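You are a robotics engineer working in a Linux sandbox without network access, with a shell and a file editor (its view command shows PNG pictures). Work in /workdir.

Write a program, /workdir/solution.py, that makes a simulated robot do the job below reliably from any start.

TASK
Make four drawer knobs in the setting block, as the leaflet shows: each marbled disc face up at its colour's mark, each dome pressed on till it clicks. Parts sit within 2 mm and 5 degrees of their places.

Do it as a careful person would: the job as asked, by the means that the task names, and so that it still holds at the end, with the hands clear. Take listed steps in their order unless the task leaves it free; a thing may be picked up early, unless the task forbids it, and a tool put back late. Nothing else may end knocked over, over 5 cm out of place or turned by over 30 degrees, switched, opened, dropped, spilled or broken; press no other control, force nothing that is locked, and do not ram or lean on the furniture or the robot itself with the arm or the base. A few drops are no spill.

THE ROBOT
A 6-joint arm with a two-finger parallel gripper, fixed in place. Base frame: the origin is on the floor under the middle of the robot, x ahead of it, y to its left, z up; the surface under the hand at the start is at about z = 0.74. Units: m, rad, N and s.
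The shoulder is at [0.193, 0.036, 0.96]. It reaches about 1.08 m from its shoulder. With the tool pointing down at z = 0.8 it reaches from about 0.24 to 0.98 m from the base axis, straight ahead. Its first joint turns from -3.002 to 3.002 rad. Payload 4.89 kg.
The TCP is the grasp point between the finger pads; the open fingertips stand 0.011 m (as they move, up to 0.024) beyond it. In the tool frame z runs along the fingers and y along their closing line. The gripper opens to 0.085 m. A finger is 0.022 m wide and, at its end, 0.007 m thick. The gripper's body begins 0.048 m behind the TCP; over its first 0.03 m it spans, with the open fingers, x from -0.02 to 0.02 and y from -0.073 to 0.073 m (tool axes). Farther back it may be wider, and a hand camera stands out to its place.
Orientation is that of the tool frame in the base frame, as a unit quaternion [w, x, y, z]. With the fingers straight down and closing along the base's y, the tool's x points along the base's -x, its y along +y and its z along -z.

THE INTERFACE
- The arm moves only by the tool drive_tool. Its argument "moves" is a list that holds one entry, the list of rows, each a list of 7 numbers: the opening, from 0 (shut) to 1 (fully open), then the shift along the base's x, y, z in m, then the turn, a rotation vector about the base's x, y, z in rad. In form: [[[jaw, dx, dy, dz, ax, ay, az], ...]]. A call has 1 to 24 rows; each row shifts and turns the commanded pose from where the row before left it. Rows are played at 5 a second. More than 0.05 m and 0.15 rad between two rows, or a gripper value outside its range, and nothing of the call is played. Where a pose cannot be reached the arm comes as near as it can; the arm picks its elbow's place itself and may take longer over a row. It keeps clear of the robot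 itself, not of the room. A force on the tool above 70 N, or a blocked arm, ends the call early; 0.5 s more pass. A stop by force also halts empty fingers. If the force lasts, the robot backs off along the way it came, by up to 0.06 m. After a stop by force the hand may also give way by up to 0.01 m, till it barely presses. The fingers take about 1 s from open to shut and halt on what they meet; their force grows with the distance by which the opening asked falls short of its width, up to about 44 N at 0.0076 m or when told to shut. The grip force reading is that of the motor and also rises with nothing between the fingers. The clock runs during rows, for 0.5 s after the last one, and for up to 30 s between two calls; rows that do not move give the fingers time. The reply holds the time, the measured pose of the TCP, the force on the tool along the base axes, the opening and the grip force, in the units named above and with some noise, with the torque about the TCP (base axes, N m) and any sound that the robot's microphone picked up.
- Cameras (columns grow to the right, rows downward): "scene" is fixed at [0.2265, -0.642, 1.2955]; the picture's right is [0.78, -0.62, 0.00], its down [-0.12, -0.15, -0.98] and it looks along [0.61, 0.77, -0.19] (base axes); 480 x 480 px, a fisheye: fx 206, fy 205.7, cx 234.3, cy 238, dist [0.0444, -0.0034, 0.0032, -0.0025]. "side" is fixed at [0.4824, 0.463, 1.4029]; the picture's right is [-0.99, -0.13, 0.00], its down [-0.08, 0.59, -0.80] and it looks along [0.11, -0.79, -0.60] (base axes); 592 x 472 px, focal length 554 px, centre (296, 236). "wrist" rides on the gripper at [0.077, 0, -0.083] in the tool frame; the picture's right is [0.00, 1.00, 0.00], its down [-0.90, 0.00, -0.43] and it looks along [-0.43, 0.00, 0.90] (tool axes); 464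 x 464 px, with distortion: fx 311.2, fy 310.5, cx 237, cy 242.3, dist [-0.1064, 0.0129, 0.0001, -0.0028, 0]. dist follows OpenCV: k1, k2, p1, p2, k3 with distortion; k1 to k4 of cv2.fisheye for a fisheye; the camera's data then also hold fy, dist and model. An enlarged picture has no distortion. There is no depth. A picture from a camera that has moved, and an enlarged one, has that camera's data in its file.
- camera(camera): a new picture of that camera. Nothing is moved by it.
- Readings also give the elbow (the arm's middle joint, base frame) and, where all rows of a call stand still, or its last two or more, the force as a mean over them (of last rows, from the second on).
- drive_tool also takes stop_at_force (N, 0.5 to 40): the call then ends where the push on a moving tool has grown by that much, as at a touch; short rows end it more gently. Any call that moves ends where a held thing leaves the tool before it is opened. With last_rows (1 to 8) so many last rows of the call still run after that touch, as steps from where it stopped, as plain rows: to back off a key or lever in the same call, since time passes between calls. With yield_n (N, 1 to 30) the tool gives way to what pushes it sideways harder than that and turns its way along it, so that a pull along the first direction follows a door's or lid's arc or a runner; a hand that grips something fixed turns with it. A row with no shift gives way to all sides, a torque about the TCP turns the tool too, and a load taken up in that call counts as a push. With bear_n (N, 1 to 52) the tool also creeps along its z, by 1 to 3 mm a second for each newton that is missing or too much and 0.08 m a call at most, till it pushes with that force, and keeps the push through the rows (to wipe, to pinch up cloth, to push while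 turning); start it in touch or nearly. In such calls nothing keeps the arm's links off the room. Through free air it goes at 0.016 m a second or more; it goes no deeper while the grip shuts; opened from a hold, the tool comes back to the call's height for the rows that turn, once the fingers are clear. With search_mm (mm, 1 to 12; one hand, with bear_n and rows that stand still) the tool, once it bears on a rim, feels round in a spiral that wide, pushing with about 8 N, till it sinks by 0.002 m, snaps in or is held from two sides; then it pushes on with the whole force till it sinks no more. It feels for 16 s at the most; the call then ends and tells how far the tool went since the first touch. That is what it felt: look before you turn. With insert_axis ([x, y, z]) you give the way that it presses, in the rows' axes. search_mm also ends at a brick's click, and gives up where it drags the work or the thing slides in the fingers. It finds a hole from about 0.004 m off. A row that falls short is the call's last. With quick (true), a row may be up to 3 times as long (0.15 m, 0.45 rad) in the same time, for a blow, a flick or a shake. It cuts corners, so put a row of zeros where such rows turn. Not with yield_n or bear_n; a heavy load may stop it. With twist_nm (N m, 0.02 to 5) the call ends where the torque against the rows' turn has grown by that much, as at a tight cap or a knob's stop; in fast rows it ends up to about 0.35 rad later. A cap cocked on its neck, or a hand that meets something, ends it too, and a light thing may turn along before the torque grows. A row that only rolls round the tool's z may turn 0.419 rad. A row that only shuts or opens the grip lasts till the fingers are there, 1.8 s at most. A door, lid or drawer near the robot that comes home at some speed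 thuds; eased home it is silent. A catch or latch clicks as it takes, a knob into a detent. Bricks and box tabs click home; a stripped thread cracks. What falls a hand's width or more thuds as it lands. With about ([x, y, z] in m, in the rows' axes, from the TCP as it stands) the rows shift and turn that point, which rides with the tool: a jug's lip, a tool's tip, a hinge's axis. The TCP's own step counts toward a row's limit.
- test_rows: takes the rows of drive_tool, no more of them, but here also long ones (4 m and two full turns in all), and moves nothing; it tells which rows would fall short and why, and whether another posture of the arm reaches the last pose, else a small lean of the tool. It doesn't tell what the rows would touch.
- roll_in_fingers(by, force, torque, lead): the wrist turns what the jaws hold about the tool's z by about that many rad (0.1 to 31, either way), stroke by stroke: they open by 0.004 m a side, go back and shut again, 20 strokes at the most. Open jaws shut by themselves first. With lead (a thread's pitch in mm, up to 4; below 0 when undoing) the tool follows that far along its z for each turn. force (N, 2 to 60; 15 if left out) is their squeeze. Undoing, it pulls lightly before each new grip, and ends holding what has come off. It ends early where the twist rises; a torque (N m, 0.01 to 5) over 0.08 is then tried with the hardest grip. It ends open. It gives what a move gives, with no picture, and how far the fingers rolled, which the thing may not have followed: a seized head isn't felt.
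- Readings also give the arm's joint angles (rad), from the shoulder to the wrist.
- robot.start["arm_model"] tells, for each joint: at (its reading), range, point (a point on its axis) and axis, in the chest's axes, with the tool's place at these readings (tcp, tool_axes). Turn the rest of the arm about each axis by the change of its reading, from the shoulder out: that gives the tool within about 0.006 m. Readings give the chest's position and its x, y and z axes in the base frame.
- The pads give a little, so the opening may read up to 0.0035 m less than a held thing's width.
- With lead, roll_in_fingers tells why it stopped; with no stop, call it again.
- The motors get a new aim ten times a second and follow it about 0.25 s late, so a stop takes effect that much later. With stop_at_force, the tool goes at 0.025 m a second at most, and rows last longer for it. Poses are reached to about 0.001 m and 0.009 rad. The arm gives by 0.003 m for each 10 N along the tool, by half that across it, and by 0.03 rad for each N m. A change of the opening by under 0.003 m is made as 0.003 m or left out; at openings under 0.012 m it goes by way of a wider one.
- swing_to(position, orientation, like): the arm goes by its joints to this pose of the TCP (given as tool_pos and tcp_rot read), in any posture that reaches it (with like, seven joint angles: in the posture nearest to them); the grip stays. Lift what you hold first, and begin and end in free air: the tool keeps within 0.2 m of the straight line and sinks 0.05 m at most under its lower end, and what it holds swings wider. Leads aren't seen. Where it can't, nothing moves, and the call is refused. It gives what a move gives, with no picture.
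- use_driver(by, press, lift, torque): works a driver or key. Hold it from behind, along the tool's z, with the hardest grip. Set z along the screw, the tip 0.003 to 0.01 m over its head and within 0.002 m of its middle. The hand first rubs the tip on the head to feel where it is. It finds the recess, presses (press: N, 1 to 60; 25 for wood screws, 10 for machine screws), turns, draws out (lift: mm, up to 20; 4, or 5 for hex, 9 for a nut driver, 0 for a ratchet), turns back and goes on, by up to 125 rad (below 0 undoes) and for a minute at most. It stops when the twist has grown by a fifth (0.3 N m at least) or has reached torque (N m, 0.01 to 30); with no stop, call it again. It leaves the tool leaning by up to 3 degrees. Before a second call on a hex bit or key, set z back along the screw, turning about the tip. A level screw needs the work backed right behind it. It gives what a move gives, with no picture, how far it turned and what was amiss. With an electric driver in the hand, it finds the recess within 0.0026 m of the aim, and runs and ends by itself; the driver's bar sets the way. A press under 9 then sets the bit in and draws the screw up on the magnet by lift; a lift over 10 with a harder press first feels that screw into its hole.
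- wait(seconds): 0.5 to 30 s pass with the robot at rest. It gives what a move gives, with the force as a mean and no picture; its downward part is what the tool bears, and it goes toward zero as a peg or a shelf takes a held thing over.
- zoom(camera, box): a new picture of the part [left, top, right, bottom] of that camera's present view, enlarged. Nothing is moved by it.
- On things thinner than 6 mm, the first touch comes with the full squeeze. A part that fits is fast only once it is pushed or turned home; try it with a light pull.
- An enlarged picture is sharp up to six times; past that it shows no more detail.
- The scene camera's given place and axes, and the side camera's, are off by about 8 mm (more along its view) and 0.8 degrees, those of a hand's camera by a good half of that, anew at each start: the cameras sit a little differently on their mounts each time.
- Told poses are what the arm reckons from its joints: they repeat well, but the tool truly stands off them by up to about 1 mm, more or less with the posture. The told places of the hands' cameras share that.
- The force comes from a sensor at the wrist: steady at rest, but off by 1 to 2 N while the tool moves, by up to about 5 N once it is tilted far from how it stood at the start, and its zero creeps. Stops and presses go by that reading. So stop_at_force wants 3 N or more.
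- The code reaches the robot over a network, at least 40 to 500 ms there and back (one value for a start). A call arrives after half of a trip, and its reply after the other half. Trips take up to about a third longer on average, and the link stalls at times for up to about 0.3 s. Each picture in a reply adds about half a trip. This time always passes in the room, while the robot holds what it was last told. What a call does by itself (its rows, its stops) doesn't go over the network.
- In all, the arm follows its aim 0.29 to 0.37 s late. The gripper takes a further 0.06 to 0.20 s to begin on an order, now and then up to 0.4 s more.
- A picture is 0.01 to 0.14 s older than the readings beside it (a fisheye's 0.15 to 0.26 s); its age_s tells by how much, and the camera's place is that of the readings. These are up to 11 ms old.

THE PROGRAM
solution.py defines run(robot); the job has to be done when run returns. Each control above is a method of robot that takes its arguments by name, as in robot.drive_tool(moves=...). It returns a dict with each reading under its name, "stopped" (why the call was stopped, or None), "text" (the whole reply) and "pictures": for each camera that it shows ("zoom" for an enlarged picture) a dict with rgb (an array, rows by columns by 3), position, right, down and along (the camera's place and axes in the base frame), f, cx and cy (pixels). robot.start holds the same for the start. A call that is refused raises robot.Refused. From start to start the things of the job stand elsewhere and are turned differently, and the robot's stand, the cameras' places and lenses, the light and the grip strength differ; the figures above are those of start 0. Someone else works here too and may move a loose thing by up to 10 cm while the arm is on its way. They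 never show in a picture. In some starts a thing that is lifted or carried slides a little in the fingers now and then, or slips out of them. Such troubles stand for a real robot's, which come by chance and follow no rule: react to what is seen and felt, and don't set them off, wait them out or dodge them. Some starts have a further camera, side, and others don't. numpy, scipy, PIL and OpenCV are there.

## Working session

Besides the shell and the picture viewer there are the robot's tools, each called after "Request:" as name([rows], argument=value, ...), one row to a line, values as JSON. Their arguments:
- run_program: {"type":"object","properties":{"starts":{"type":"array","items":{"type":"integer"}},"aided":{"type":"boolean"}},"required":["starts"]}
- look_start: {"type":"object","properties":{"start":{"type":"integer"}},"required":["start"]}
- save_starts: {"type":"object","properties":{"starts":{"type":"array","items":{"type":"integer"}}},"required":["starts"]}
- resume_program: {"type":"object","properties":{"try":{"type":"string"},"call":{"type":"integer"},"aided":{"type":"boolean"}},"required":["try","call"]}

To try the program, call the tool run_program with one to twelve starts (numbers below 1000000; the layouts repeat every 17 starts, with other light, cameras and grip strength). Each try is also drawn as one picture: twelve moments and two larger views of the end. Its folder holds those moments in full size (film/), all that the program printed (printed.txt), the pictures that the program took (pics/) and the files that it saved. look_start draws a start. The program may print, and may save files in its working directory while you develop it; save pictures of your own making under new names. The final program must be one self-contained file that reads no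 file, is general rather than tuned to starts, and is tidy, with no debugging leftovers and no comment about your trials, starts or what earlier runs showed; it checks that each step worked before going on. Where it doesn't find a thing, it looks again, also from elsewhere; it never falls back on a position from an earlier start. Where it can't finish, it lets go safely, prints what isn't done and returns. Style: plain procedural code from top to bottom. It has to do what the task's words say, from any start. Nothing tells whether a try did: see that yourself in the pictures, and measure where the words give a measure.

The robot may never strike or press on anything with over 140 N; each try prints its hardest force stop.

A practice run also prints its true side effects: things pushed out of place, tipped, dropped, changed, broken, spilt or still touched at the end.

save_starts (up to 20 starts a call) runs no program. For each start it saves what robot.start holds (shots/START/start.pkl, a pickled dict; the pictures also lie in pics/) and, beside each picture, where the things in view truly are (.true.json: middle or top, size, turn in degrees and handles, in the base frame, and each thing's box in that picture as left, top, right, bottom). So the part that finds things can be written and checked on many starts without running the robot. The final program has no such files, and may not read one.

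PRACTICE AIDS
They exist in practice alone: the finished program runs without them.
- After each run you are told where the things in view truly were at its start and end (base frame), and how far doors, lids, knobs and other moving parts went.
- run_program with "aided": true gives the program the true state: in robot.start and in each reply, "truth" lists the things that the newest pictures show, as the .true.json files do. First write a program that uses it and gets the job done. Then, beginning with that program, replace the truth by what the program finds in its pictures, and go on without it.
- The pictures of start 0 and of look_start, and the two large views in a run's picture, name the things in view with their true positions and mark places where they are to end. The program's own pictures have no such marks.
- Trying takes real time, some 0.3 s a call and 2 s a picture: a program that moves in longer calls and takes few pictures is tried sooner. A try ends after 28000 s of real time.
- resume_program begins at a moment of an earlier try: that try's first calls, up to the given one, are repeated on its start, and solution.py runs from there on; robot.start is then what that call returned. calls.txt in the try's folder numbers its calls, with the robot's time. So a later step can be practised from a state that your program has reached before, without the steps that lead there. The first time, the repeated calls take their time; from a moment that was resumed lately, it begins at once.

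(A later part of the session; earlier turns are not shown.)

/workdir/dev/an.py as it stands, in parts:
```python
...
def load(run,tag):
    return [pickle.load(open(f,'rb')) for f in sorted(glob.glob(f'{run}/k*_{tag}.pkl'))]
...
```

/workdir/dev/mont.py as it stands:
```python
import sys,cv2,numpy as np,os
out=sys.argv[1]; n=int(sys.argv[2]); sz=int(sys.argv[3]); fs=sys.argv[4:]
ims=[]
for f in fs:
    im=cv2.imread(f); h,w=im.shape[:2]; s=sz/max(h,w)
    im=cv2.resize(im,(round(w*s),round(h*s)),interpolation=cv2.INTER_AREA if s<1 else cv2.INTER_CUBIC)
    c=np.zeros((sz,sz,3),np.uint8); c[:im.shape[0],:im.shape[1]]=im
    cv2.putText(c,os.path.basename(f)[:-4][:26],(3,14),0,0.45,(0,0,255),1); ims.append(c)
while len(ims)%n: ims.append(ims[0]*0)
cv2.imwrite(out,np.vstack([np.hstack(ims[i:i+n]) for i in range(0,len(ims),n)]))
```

```bash
cd /workdir
grep -v -E "(zoom|drive_tool)$" runs/005_start16/calls.txt | head; python3 - <<'E'
import pickle,glob
for f in sorted(glob.glob('runs/005_start16/k*.pkl')):
    k=pickle.load(open(f,'rb')); l=k['last']; print(f[-14:],l['time'],l['tool_pos'],l['contact_force'],l['stopped'])
for s in (1,3,5,6,7,8,10,11,12,13,14,16):
    print(s,[(t['centre'],t['yaw']) for t in pickle.load(open(f'runs/005_start{s}/T.pkl','rb')) if 'leaflet' in t['name']])
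E
```

```text
001_survey.pkl 2.2 [0.259, 0.4108, 1.0853] [0.6, -0.7, -0.3] None
002_survey.pkl 3.5 [0.2609, 0.4087, 1.0853] [0.4, -0.1, -0.2] None
003_survey.pkl 5.5 [0.23, 0.5511, 1.0852] [0.3, -1.3, -0.4] None
004_survey.pkl 7.6 [0.1521, 0.6754, 1.0852] [0.9, -1.2, 0.0] None
6/k005_cal.pkl 10.5 [0.3125, 0.5846, 0.8771] [0.6, -0.7, 0.8] None
6/k006_cal.pkl 13.3 [0.3409, 0.5961, 0.8574] [-0.3, -0.4, 1.5] None
6/k007_cal.pkl 16.4 [0.2857, 0.5739, 0.8569] [1.2, -0.8, -0.1] None
6/k008_cal.pkl 19.4 [0.3404, 0.5957, 0.8571] [0.2, -1.4, -0.2] None
/k009_over.pkl 23.7 [0.3685, 0.7537, 1.0379] [0.1, -1.9, 1.5] stopped in row 6: the force on the tool passed its limit at 121 N (the readings are from after the stop); the commanded pose is now the measured one
/k010_over.pkl 26.8 [0.544, 0.4546, 1.0482] [0.1, -0.3, 0.0] None
/k011_disc.pkl 30.3 [0.4716, 0.5571, 0.8381] [0.0, -0.7, 0.5] None
/k012_disc.pkl 33.7 [0.4734, 0.4661, 0.8383] [0.0, -0.4, 0.3] None
k013_blank.pkl 37.2 [0.5462, 0.6236, 0.8385] [0.1, -0.5, 0.3] None
k014_blank.pkl 40.7 [0.5489, 0.5325, 0.838] [-0.3, 0.1, 0.1] None
/k015_disc.pkl 44.2 [0.4733, 0.4416, 0.8385] [0.2, -0.5, 0.0] None
/k016_disc.pkl 47.6 [0.4758, 0.35, 0.8383] [0.1, -0.2, 0.2] None
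/k017_over.pkl 52.5 [0.5271, -0.0022, 1.0485] [-0.1, -0.1, -0.4] None
/k018_over.pkl 54.6 [0.4574, -0.0726, 1.0487] [-0.1, -0.1, 0.4] None
/k019_dome.pkl 57.3 [0.369, 0.0635, 0.8384] [0.3, -0.4, 0.0] None
/k020_dome.pkl 60.8 [0.3712, -0.0276, 0.8383] [-0.7, -0.4, -0.1] None
/k021_dome.pkl 64.5 [0.3343, -0.0566, 0.8383] [0.4, -0.1, 0.3] None
/k022_dome.pkl 67.9 [0.3363, -0.1478, 0.8382] [-0.1, 0.0, 0.3] None
/k023_dome.pkl 71.4 [0.5233, 0.0445, 0.8386] [-0.2, -0.4, 0.2] None
/k024_dome.pkl 74.9 [0.5249, -0.0462, 0.8385] [0.2, 0.0, 0.1] None
/k025_dome.pkl 78.3 [0.4822, -0.0426, 0.8388] [0.0, -0.4, 0.1] None
/k026_dome.pkl 81.8 [0.4841, -0.1338, 0.8383] [-0.2, -0.3, 0.0] None
1 [([0.813, -0.414, 0.873], -135.0)]
3 [([0.28, -0.831, 0.873], -176.0)]
5 [([0.706, -0.561, 0.873], -136.0)]
6 [([0.92, 0.235, 0.873], -94.0)]
7 [([0.66, -0.708, 0.873], -145.0)]
8 [([1.041, 0.158, 0.873], -109.0)]
10 [([0.81, -0.438, 0.873], -134.0)]
11 [([0.755, -0.539, 0.873], -133.0)]
12 []
13 [([0.738, -0.523, 0.873], -120.0)]
14 [([0.776, -0.562, 0.873], -145.0)]
16 [([0.829, 0.255, 0.873], -84.0)]
```

```bash
cd /workdir; head -3 runs/005_start16/calls.txt; cat runs/005_start16/printed.txt; ls runs/005_start16/film | head -20; python3 - <<'E'
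import pickle,glob
for s in (16,):
  for f in sorted(glob.glob(f'runs/005_start{s}/k*.pkl'))[:2]:
    print(pickle.load(open(f,'rb'))['last']['text'])
for f in glob.glob('runs/005_start*/k*.pkl'):
    t=pickle.load(open(f,'rb'))['last']['text']
    ex=[l for l in t.split('\n') if l.split(':')[0] not in ('time', 'tool_pos', 'tcp_rot', 'contact_force', 'moment', 'finger_gap', 'gripper_force', 'joint angles', 'elbow', 'chest position', 'chest axes', "joints allow a turn about the tool's z of",'mean force')]
    if ex: print(f,str(ex)[:300])
E
python3 dev/mont.py my/m.png 3 500 shots/16/pics/000_scene.png shots/11/pics/000_side.png shots/9/pics/000_side.png $(ls runs/005_start16/film/* | sed -n '2p;4p') shots/5/pics/000_side.png
```

```text
1 2.2 s drive_tool
2 2.4 s zoom
3 3.5 s drive_tool
00_0s.png
01_6s.png
02_16s.png
03_22s.png
04_27s.png
05_34s.png
06_48s.png
07_53s.png
08_61s.png
09_68s.png
10_82s.png
11_84s.png
time: 2.2
tool_pos: [0.259, 0.4108, 1.0853]
tcp_rot: [0.147, -0.399, 0.901, 0.089]
contact_force: [0.6, -0.7, -0.3]
moment: [0.11, 0.07, 0.05]
finger_gap: 0.0852
gripper_force: 0.1
joint angles: [0.789, -0.3, 0.0, 2.093, 2.133, 1.511, -0.037]
elbow: [-0.0329, -0.084, 1.366]
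out of reach, approached as far as the arm can: row 7 (row 7: the arm would meet the robot's body; short by 0.005 m and 0.035 rad)
joints allow a turn about the tool's z of: [2.967, -2.967]
chest position: [-0.0002, 0.0, 0.96]
chest axes: [[1.0, 0.0, 0.0], [0.0, 1.0, 0.0], [0.0, 0.0, 1.0]]
time: 3.5
tool_pos: [0.2609, 0.4087, 1.0853]
tcp_rot: [0.147, -0.395, 0.903, 0.088]
contact_force: [0.4, -0.1, -0.2]
moment: [0.02, 0.01, 0.02]
finger_gap: 0.0852
gripper_force: 0.1
joint angles: [0.784, -0.302, 0.0, 2.094, 2.131, 1.513, -0.031]
elbow: [-0.035, -0.084, 1.366]
out of reach, approached as far as the arm can: row 1 (row 1: the arm would meet the robot's body; short by 0.041 m and 0.105 rad)
joints allow a turn about the tool's z of: [2.967, -2.967]
chest position: [-0.0002, 0.0, 0.96]
chest axes: [[1.0, 0.0, 0.0], [0.0, 1.0, 0.0], [0.0, 0.0, 1.0]]
runs/005_start3/k022_dome.pkl ["out of reach, approached as far as the arm can: row 5 (row 5: the arm would meet the robot's body; short by 0.009 m and 0.122 rad)"]
runs/005_start16/k011_disc.pkl ['stops so far: 1, the hardest at 121 N']
runs/005_start16/k001_survey.pkl ["out of reach, approached as far as the arm can: row 7 (row 7: the arm would meet the robot's body; short by 0.005 m and 0.035 rad)"]
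runs/005_start16/k021_dome.pkl ['stops so far: 1, the hardest at 121 N']
runs/005_start16/k019_dome.pkl ['stops so far: 1, the hardest at 121 N']
runs/005_start16/k009_over.pkl ['out of reach, approached as far as the arm can: row 5 (row 5: joint 3 at its end (1 is at the shoulder); short by 0.006 m and 0.0 rad)', 'stops so far: 1, the hardest at 121 N', 'stopped in row 6: the force on the tool passed its limit at 121 N (the readings are from after the stop); the commanded
runs/005_start16/k018_over.pkl ['stops so far: 1, the hardest at 121 N']
runs/005_start16/k012_disc.pkl ['stops so far: 1, the hardest at 121 N']
runs/005_start16/k015_disc.pkl ['stops so far: 1, the hardest at 121 N']
runs/005_start16/k013_blank.pkl ['stops so far: 1, the hardest at 121 N']
runs/005_start16/k014_blank.pkl ['stops so far: 1, the hardest at 121 N']
runs/005_start16/k017_over.pkl ['stops so far: 1, the hardest at 121 N']
runs/005_start16/k026_dome.pkl ['stops so far: 1, the hardest at 121 N']
runs/005_start16/k025_dome.pkl ['stops so far: 1, the hardest at 121 N']
runs/005_start16/k002_survey.pkl ["out of reach, approached as far as the arm can: row 1 (row 1: the arm would meet the robot's body; short by 0.041 m and 0.105 rad)"]
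runs/005_start16/k022_dome.pkl ['stops so far: 1, the hardest at 121 N']
runs/005_start16/k010_over.pkl ['stops so far: 1, the hardest at 121 N']
runs/005_start16/k024_dome.pkl ['stops so far: 1, the hardest at 121 N']
runs/005_start16/k016_disc.pkl ['stops so far: 1, the hardest at 121 N']
runs/005_start16/k023_dome.pkl ['stops so far: 1, the hardest at 121 N']
runs/005_start16/k020_dome.pkl ['stops so far: 1, the hardest at 121 N']
```

View /workdir/my/m.png

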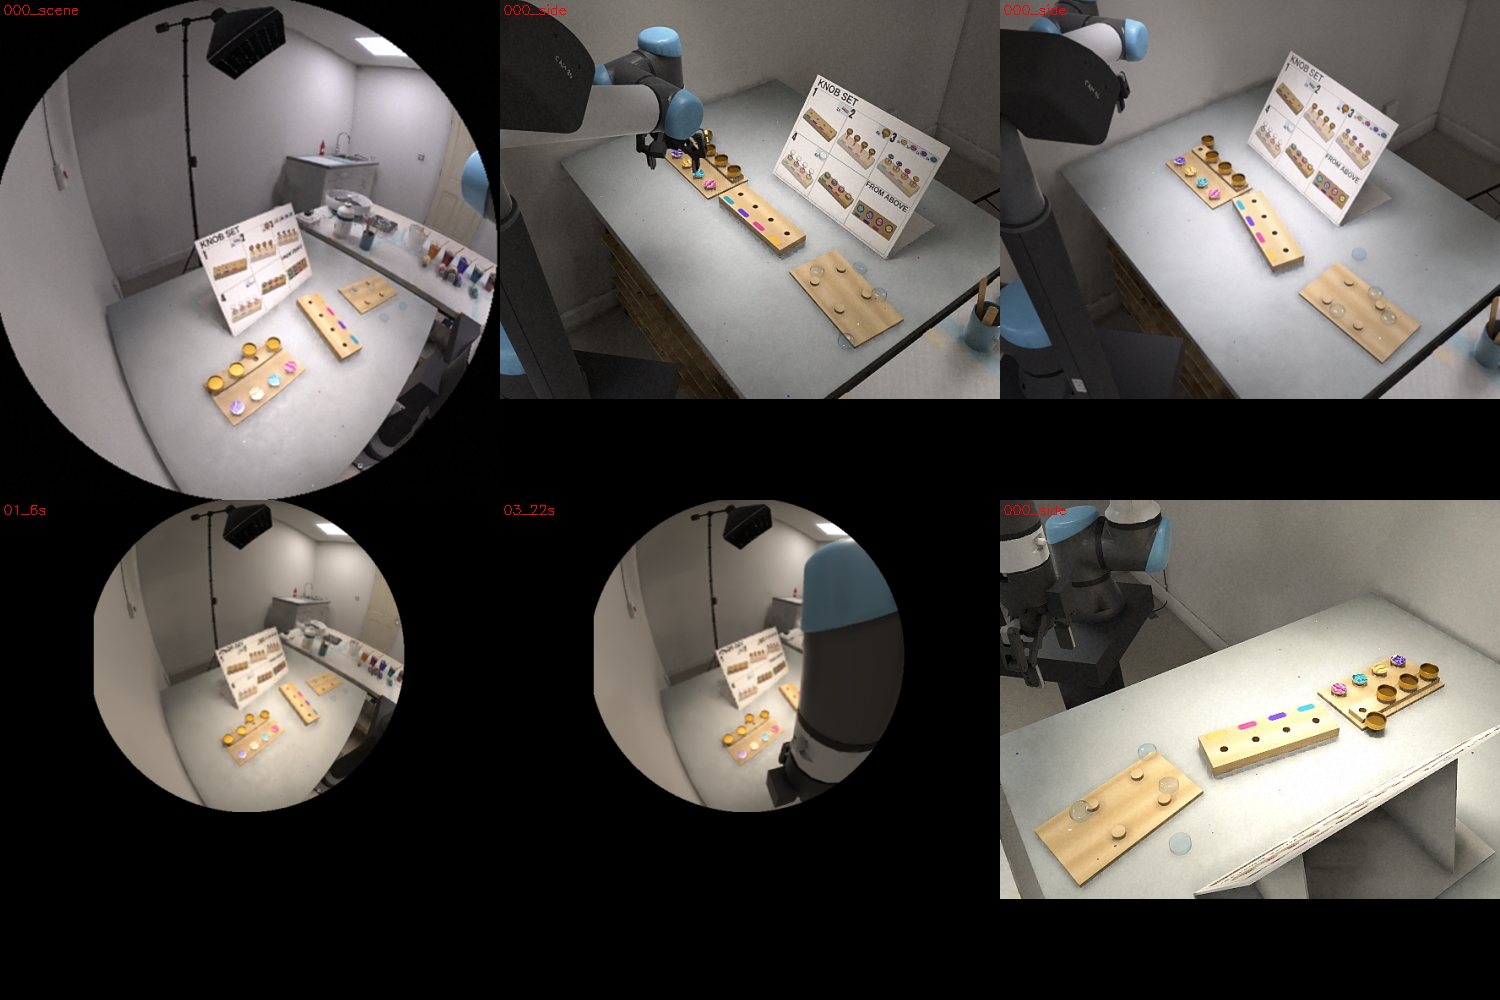

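```bash
cd /workdir
python3 - <<'E'
import pickle,glob
l=pickle.load(open('runs/005_start3/k022_dome.pkl','rb'))['last']; print(l['tool_pos'],l['joint angles'],l['elbow'])
for s in (1,3,5,6,7,8,10,11,12,13,14):
    L=[pickle.load(open(f,'rb'))['last'] for f in sorted(glob.glob(f'runs/005_start{s}/k*.pkl'))]
    l=min(L,key=lambda l:l['elbow'][0]); print(s,l['joint angles'][:2],l['elbow'])
E
python3 dev/mont.py my/m.png 4 464 $(for s in 1 3 5 6 7 8 10 11 12 13 14 16; do ls runs/005_start$s/pics/*zoom.png | tail -9 | head -1; done)
```

```text
[-0.0065, -0.4662, 0.8394] [-2.002, 0.216, 0.0, 2.199, 2.414, 1.569, -0.241] [0.0279, -0.0859, 1.375]
1 [-0.606, -0.473] [-0.0949, 0.1162, 1.3381]
3 [-1.129, -0.475] [-0.0171, 0.1789, 1.3381]
5 [-0.668, -0.476] [-0.0889, 0.1261, 1.338]
6 [0.126, -0.478] [-0.135, -0.0179, 1.337]
7 [-0.929, -0.473] [-0.051, 0.159, 1.338]
8 [0.005, -0.476] [-0.135, 0.0061, 1.3381]
10 [-0.3, -0.476] [-0.1241, 0.0649, 1.3369]
11 [-0.597, -0.476] [-0.0971, 0.1152, 1.338]
12 [-0.661, -0.475] [-0.089, 0.1251, 1.3379]
13 [-0.588, -0.476] [-0.099, 0.1141, 1.338]
14 [-0.504, -0.476] [-0.1071, 0.1001, 1.3381]
```

View /workdir/my/m.png

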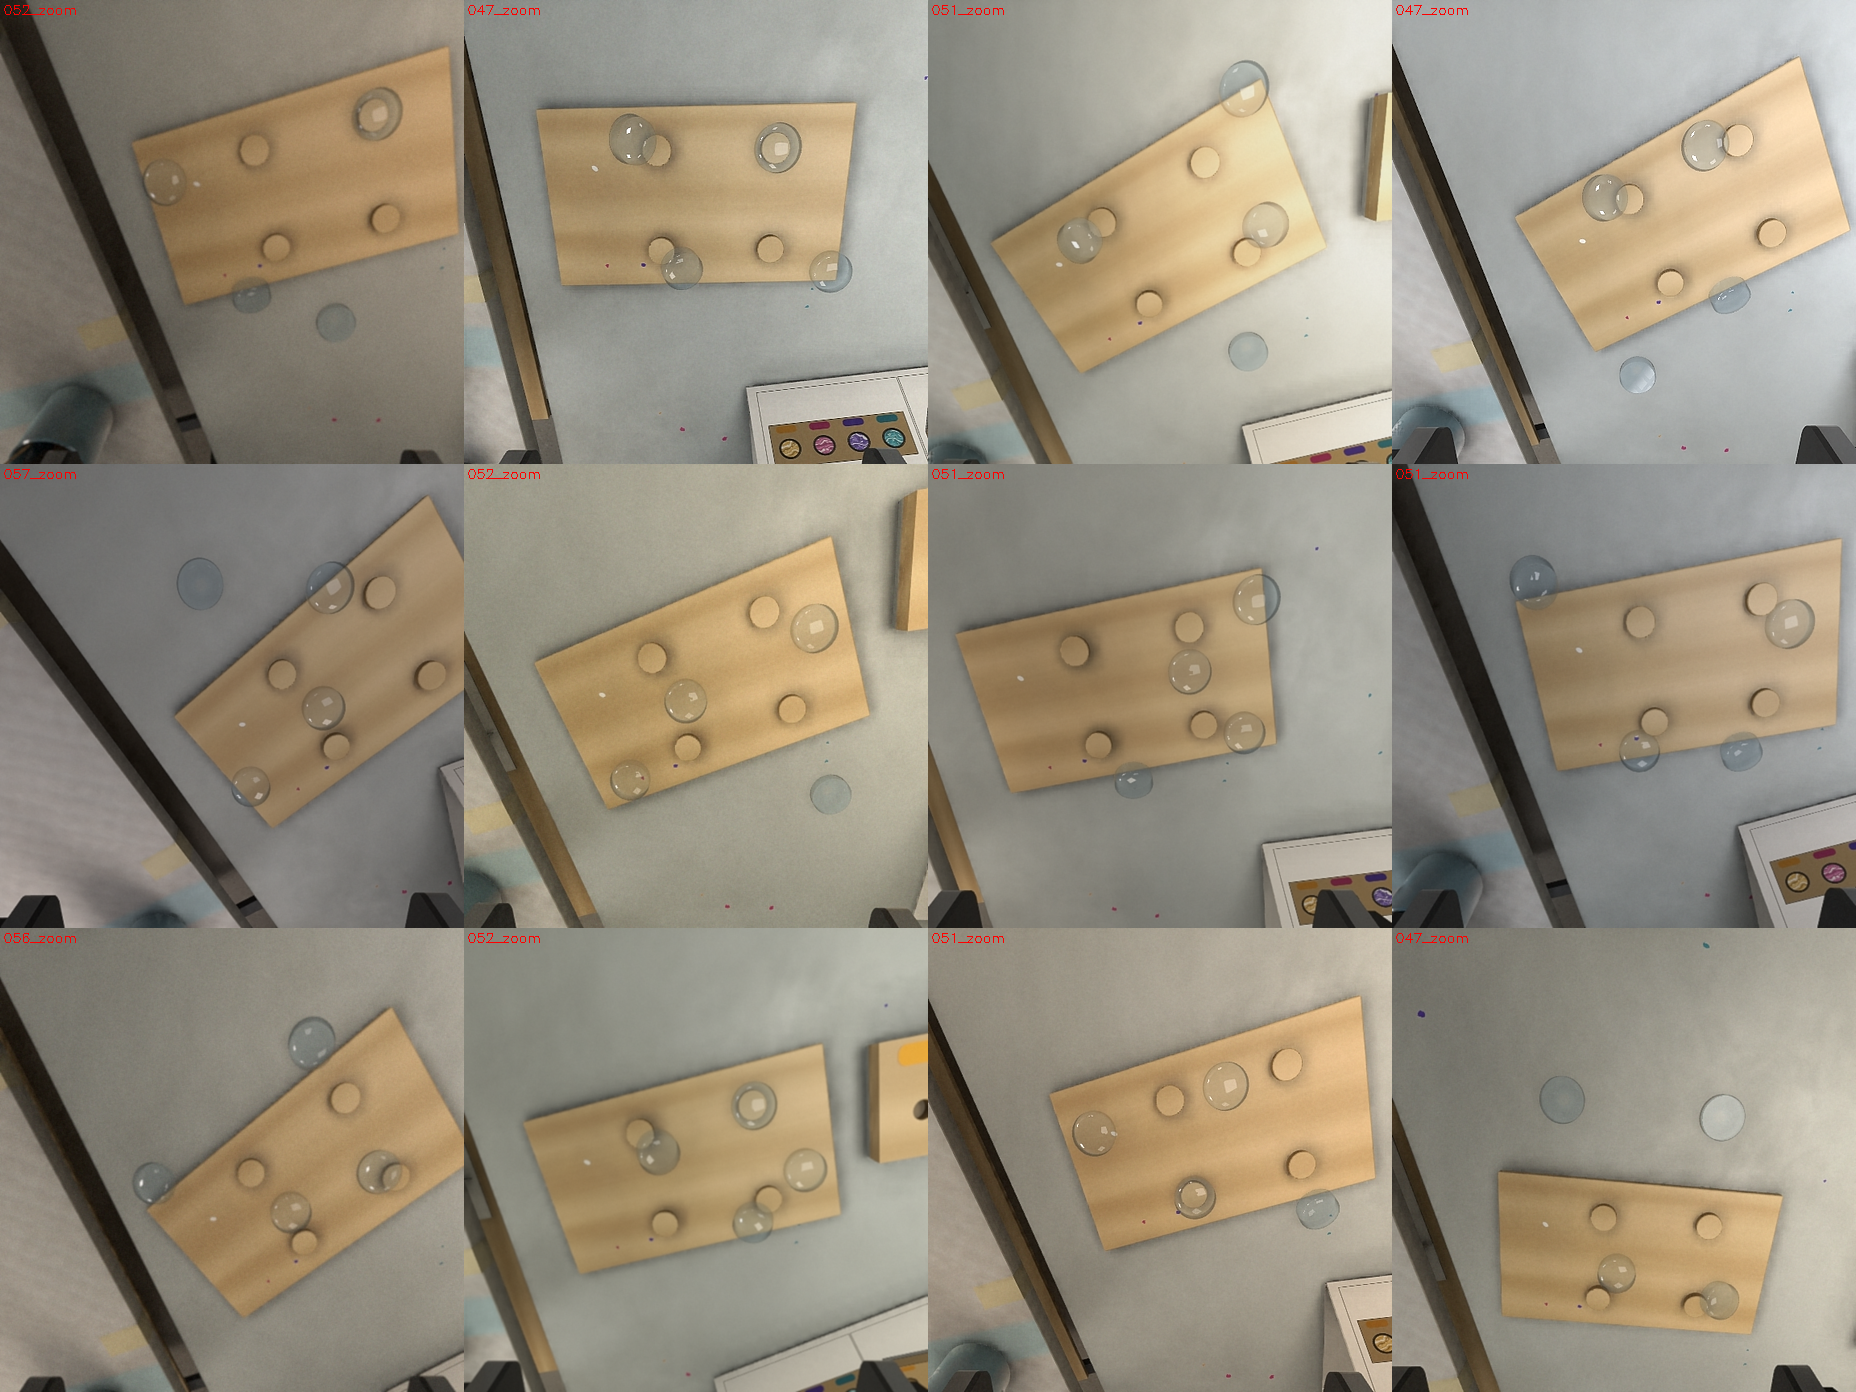

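```bash
cd /workdir; python3 dev/mont.py my/m.png 4 420 $(for s in 1 5 8 12; do ls runs/005_start$s/pics/*zoom.png | sed -n 3p; done) $(for s in 1 7 8 10 11 12 14 16; do ls runs/005_start$s/pics/*zoom.png | sed -n 10p; done)
```

```text
(no output)
```

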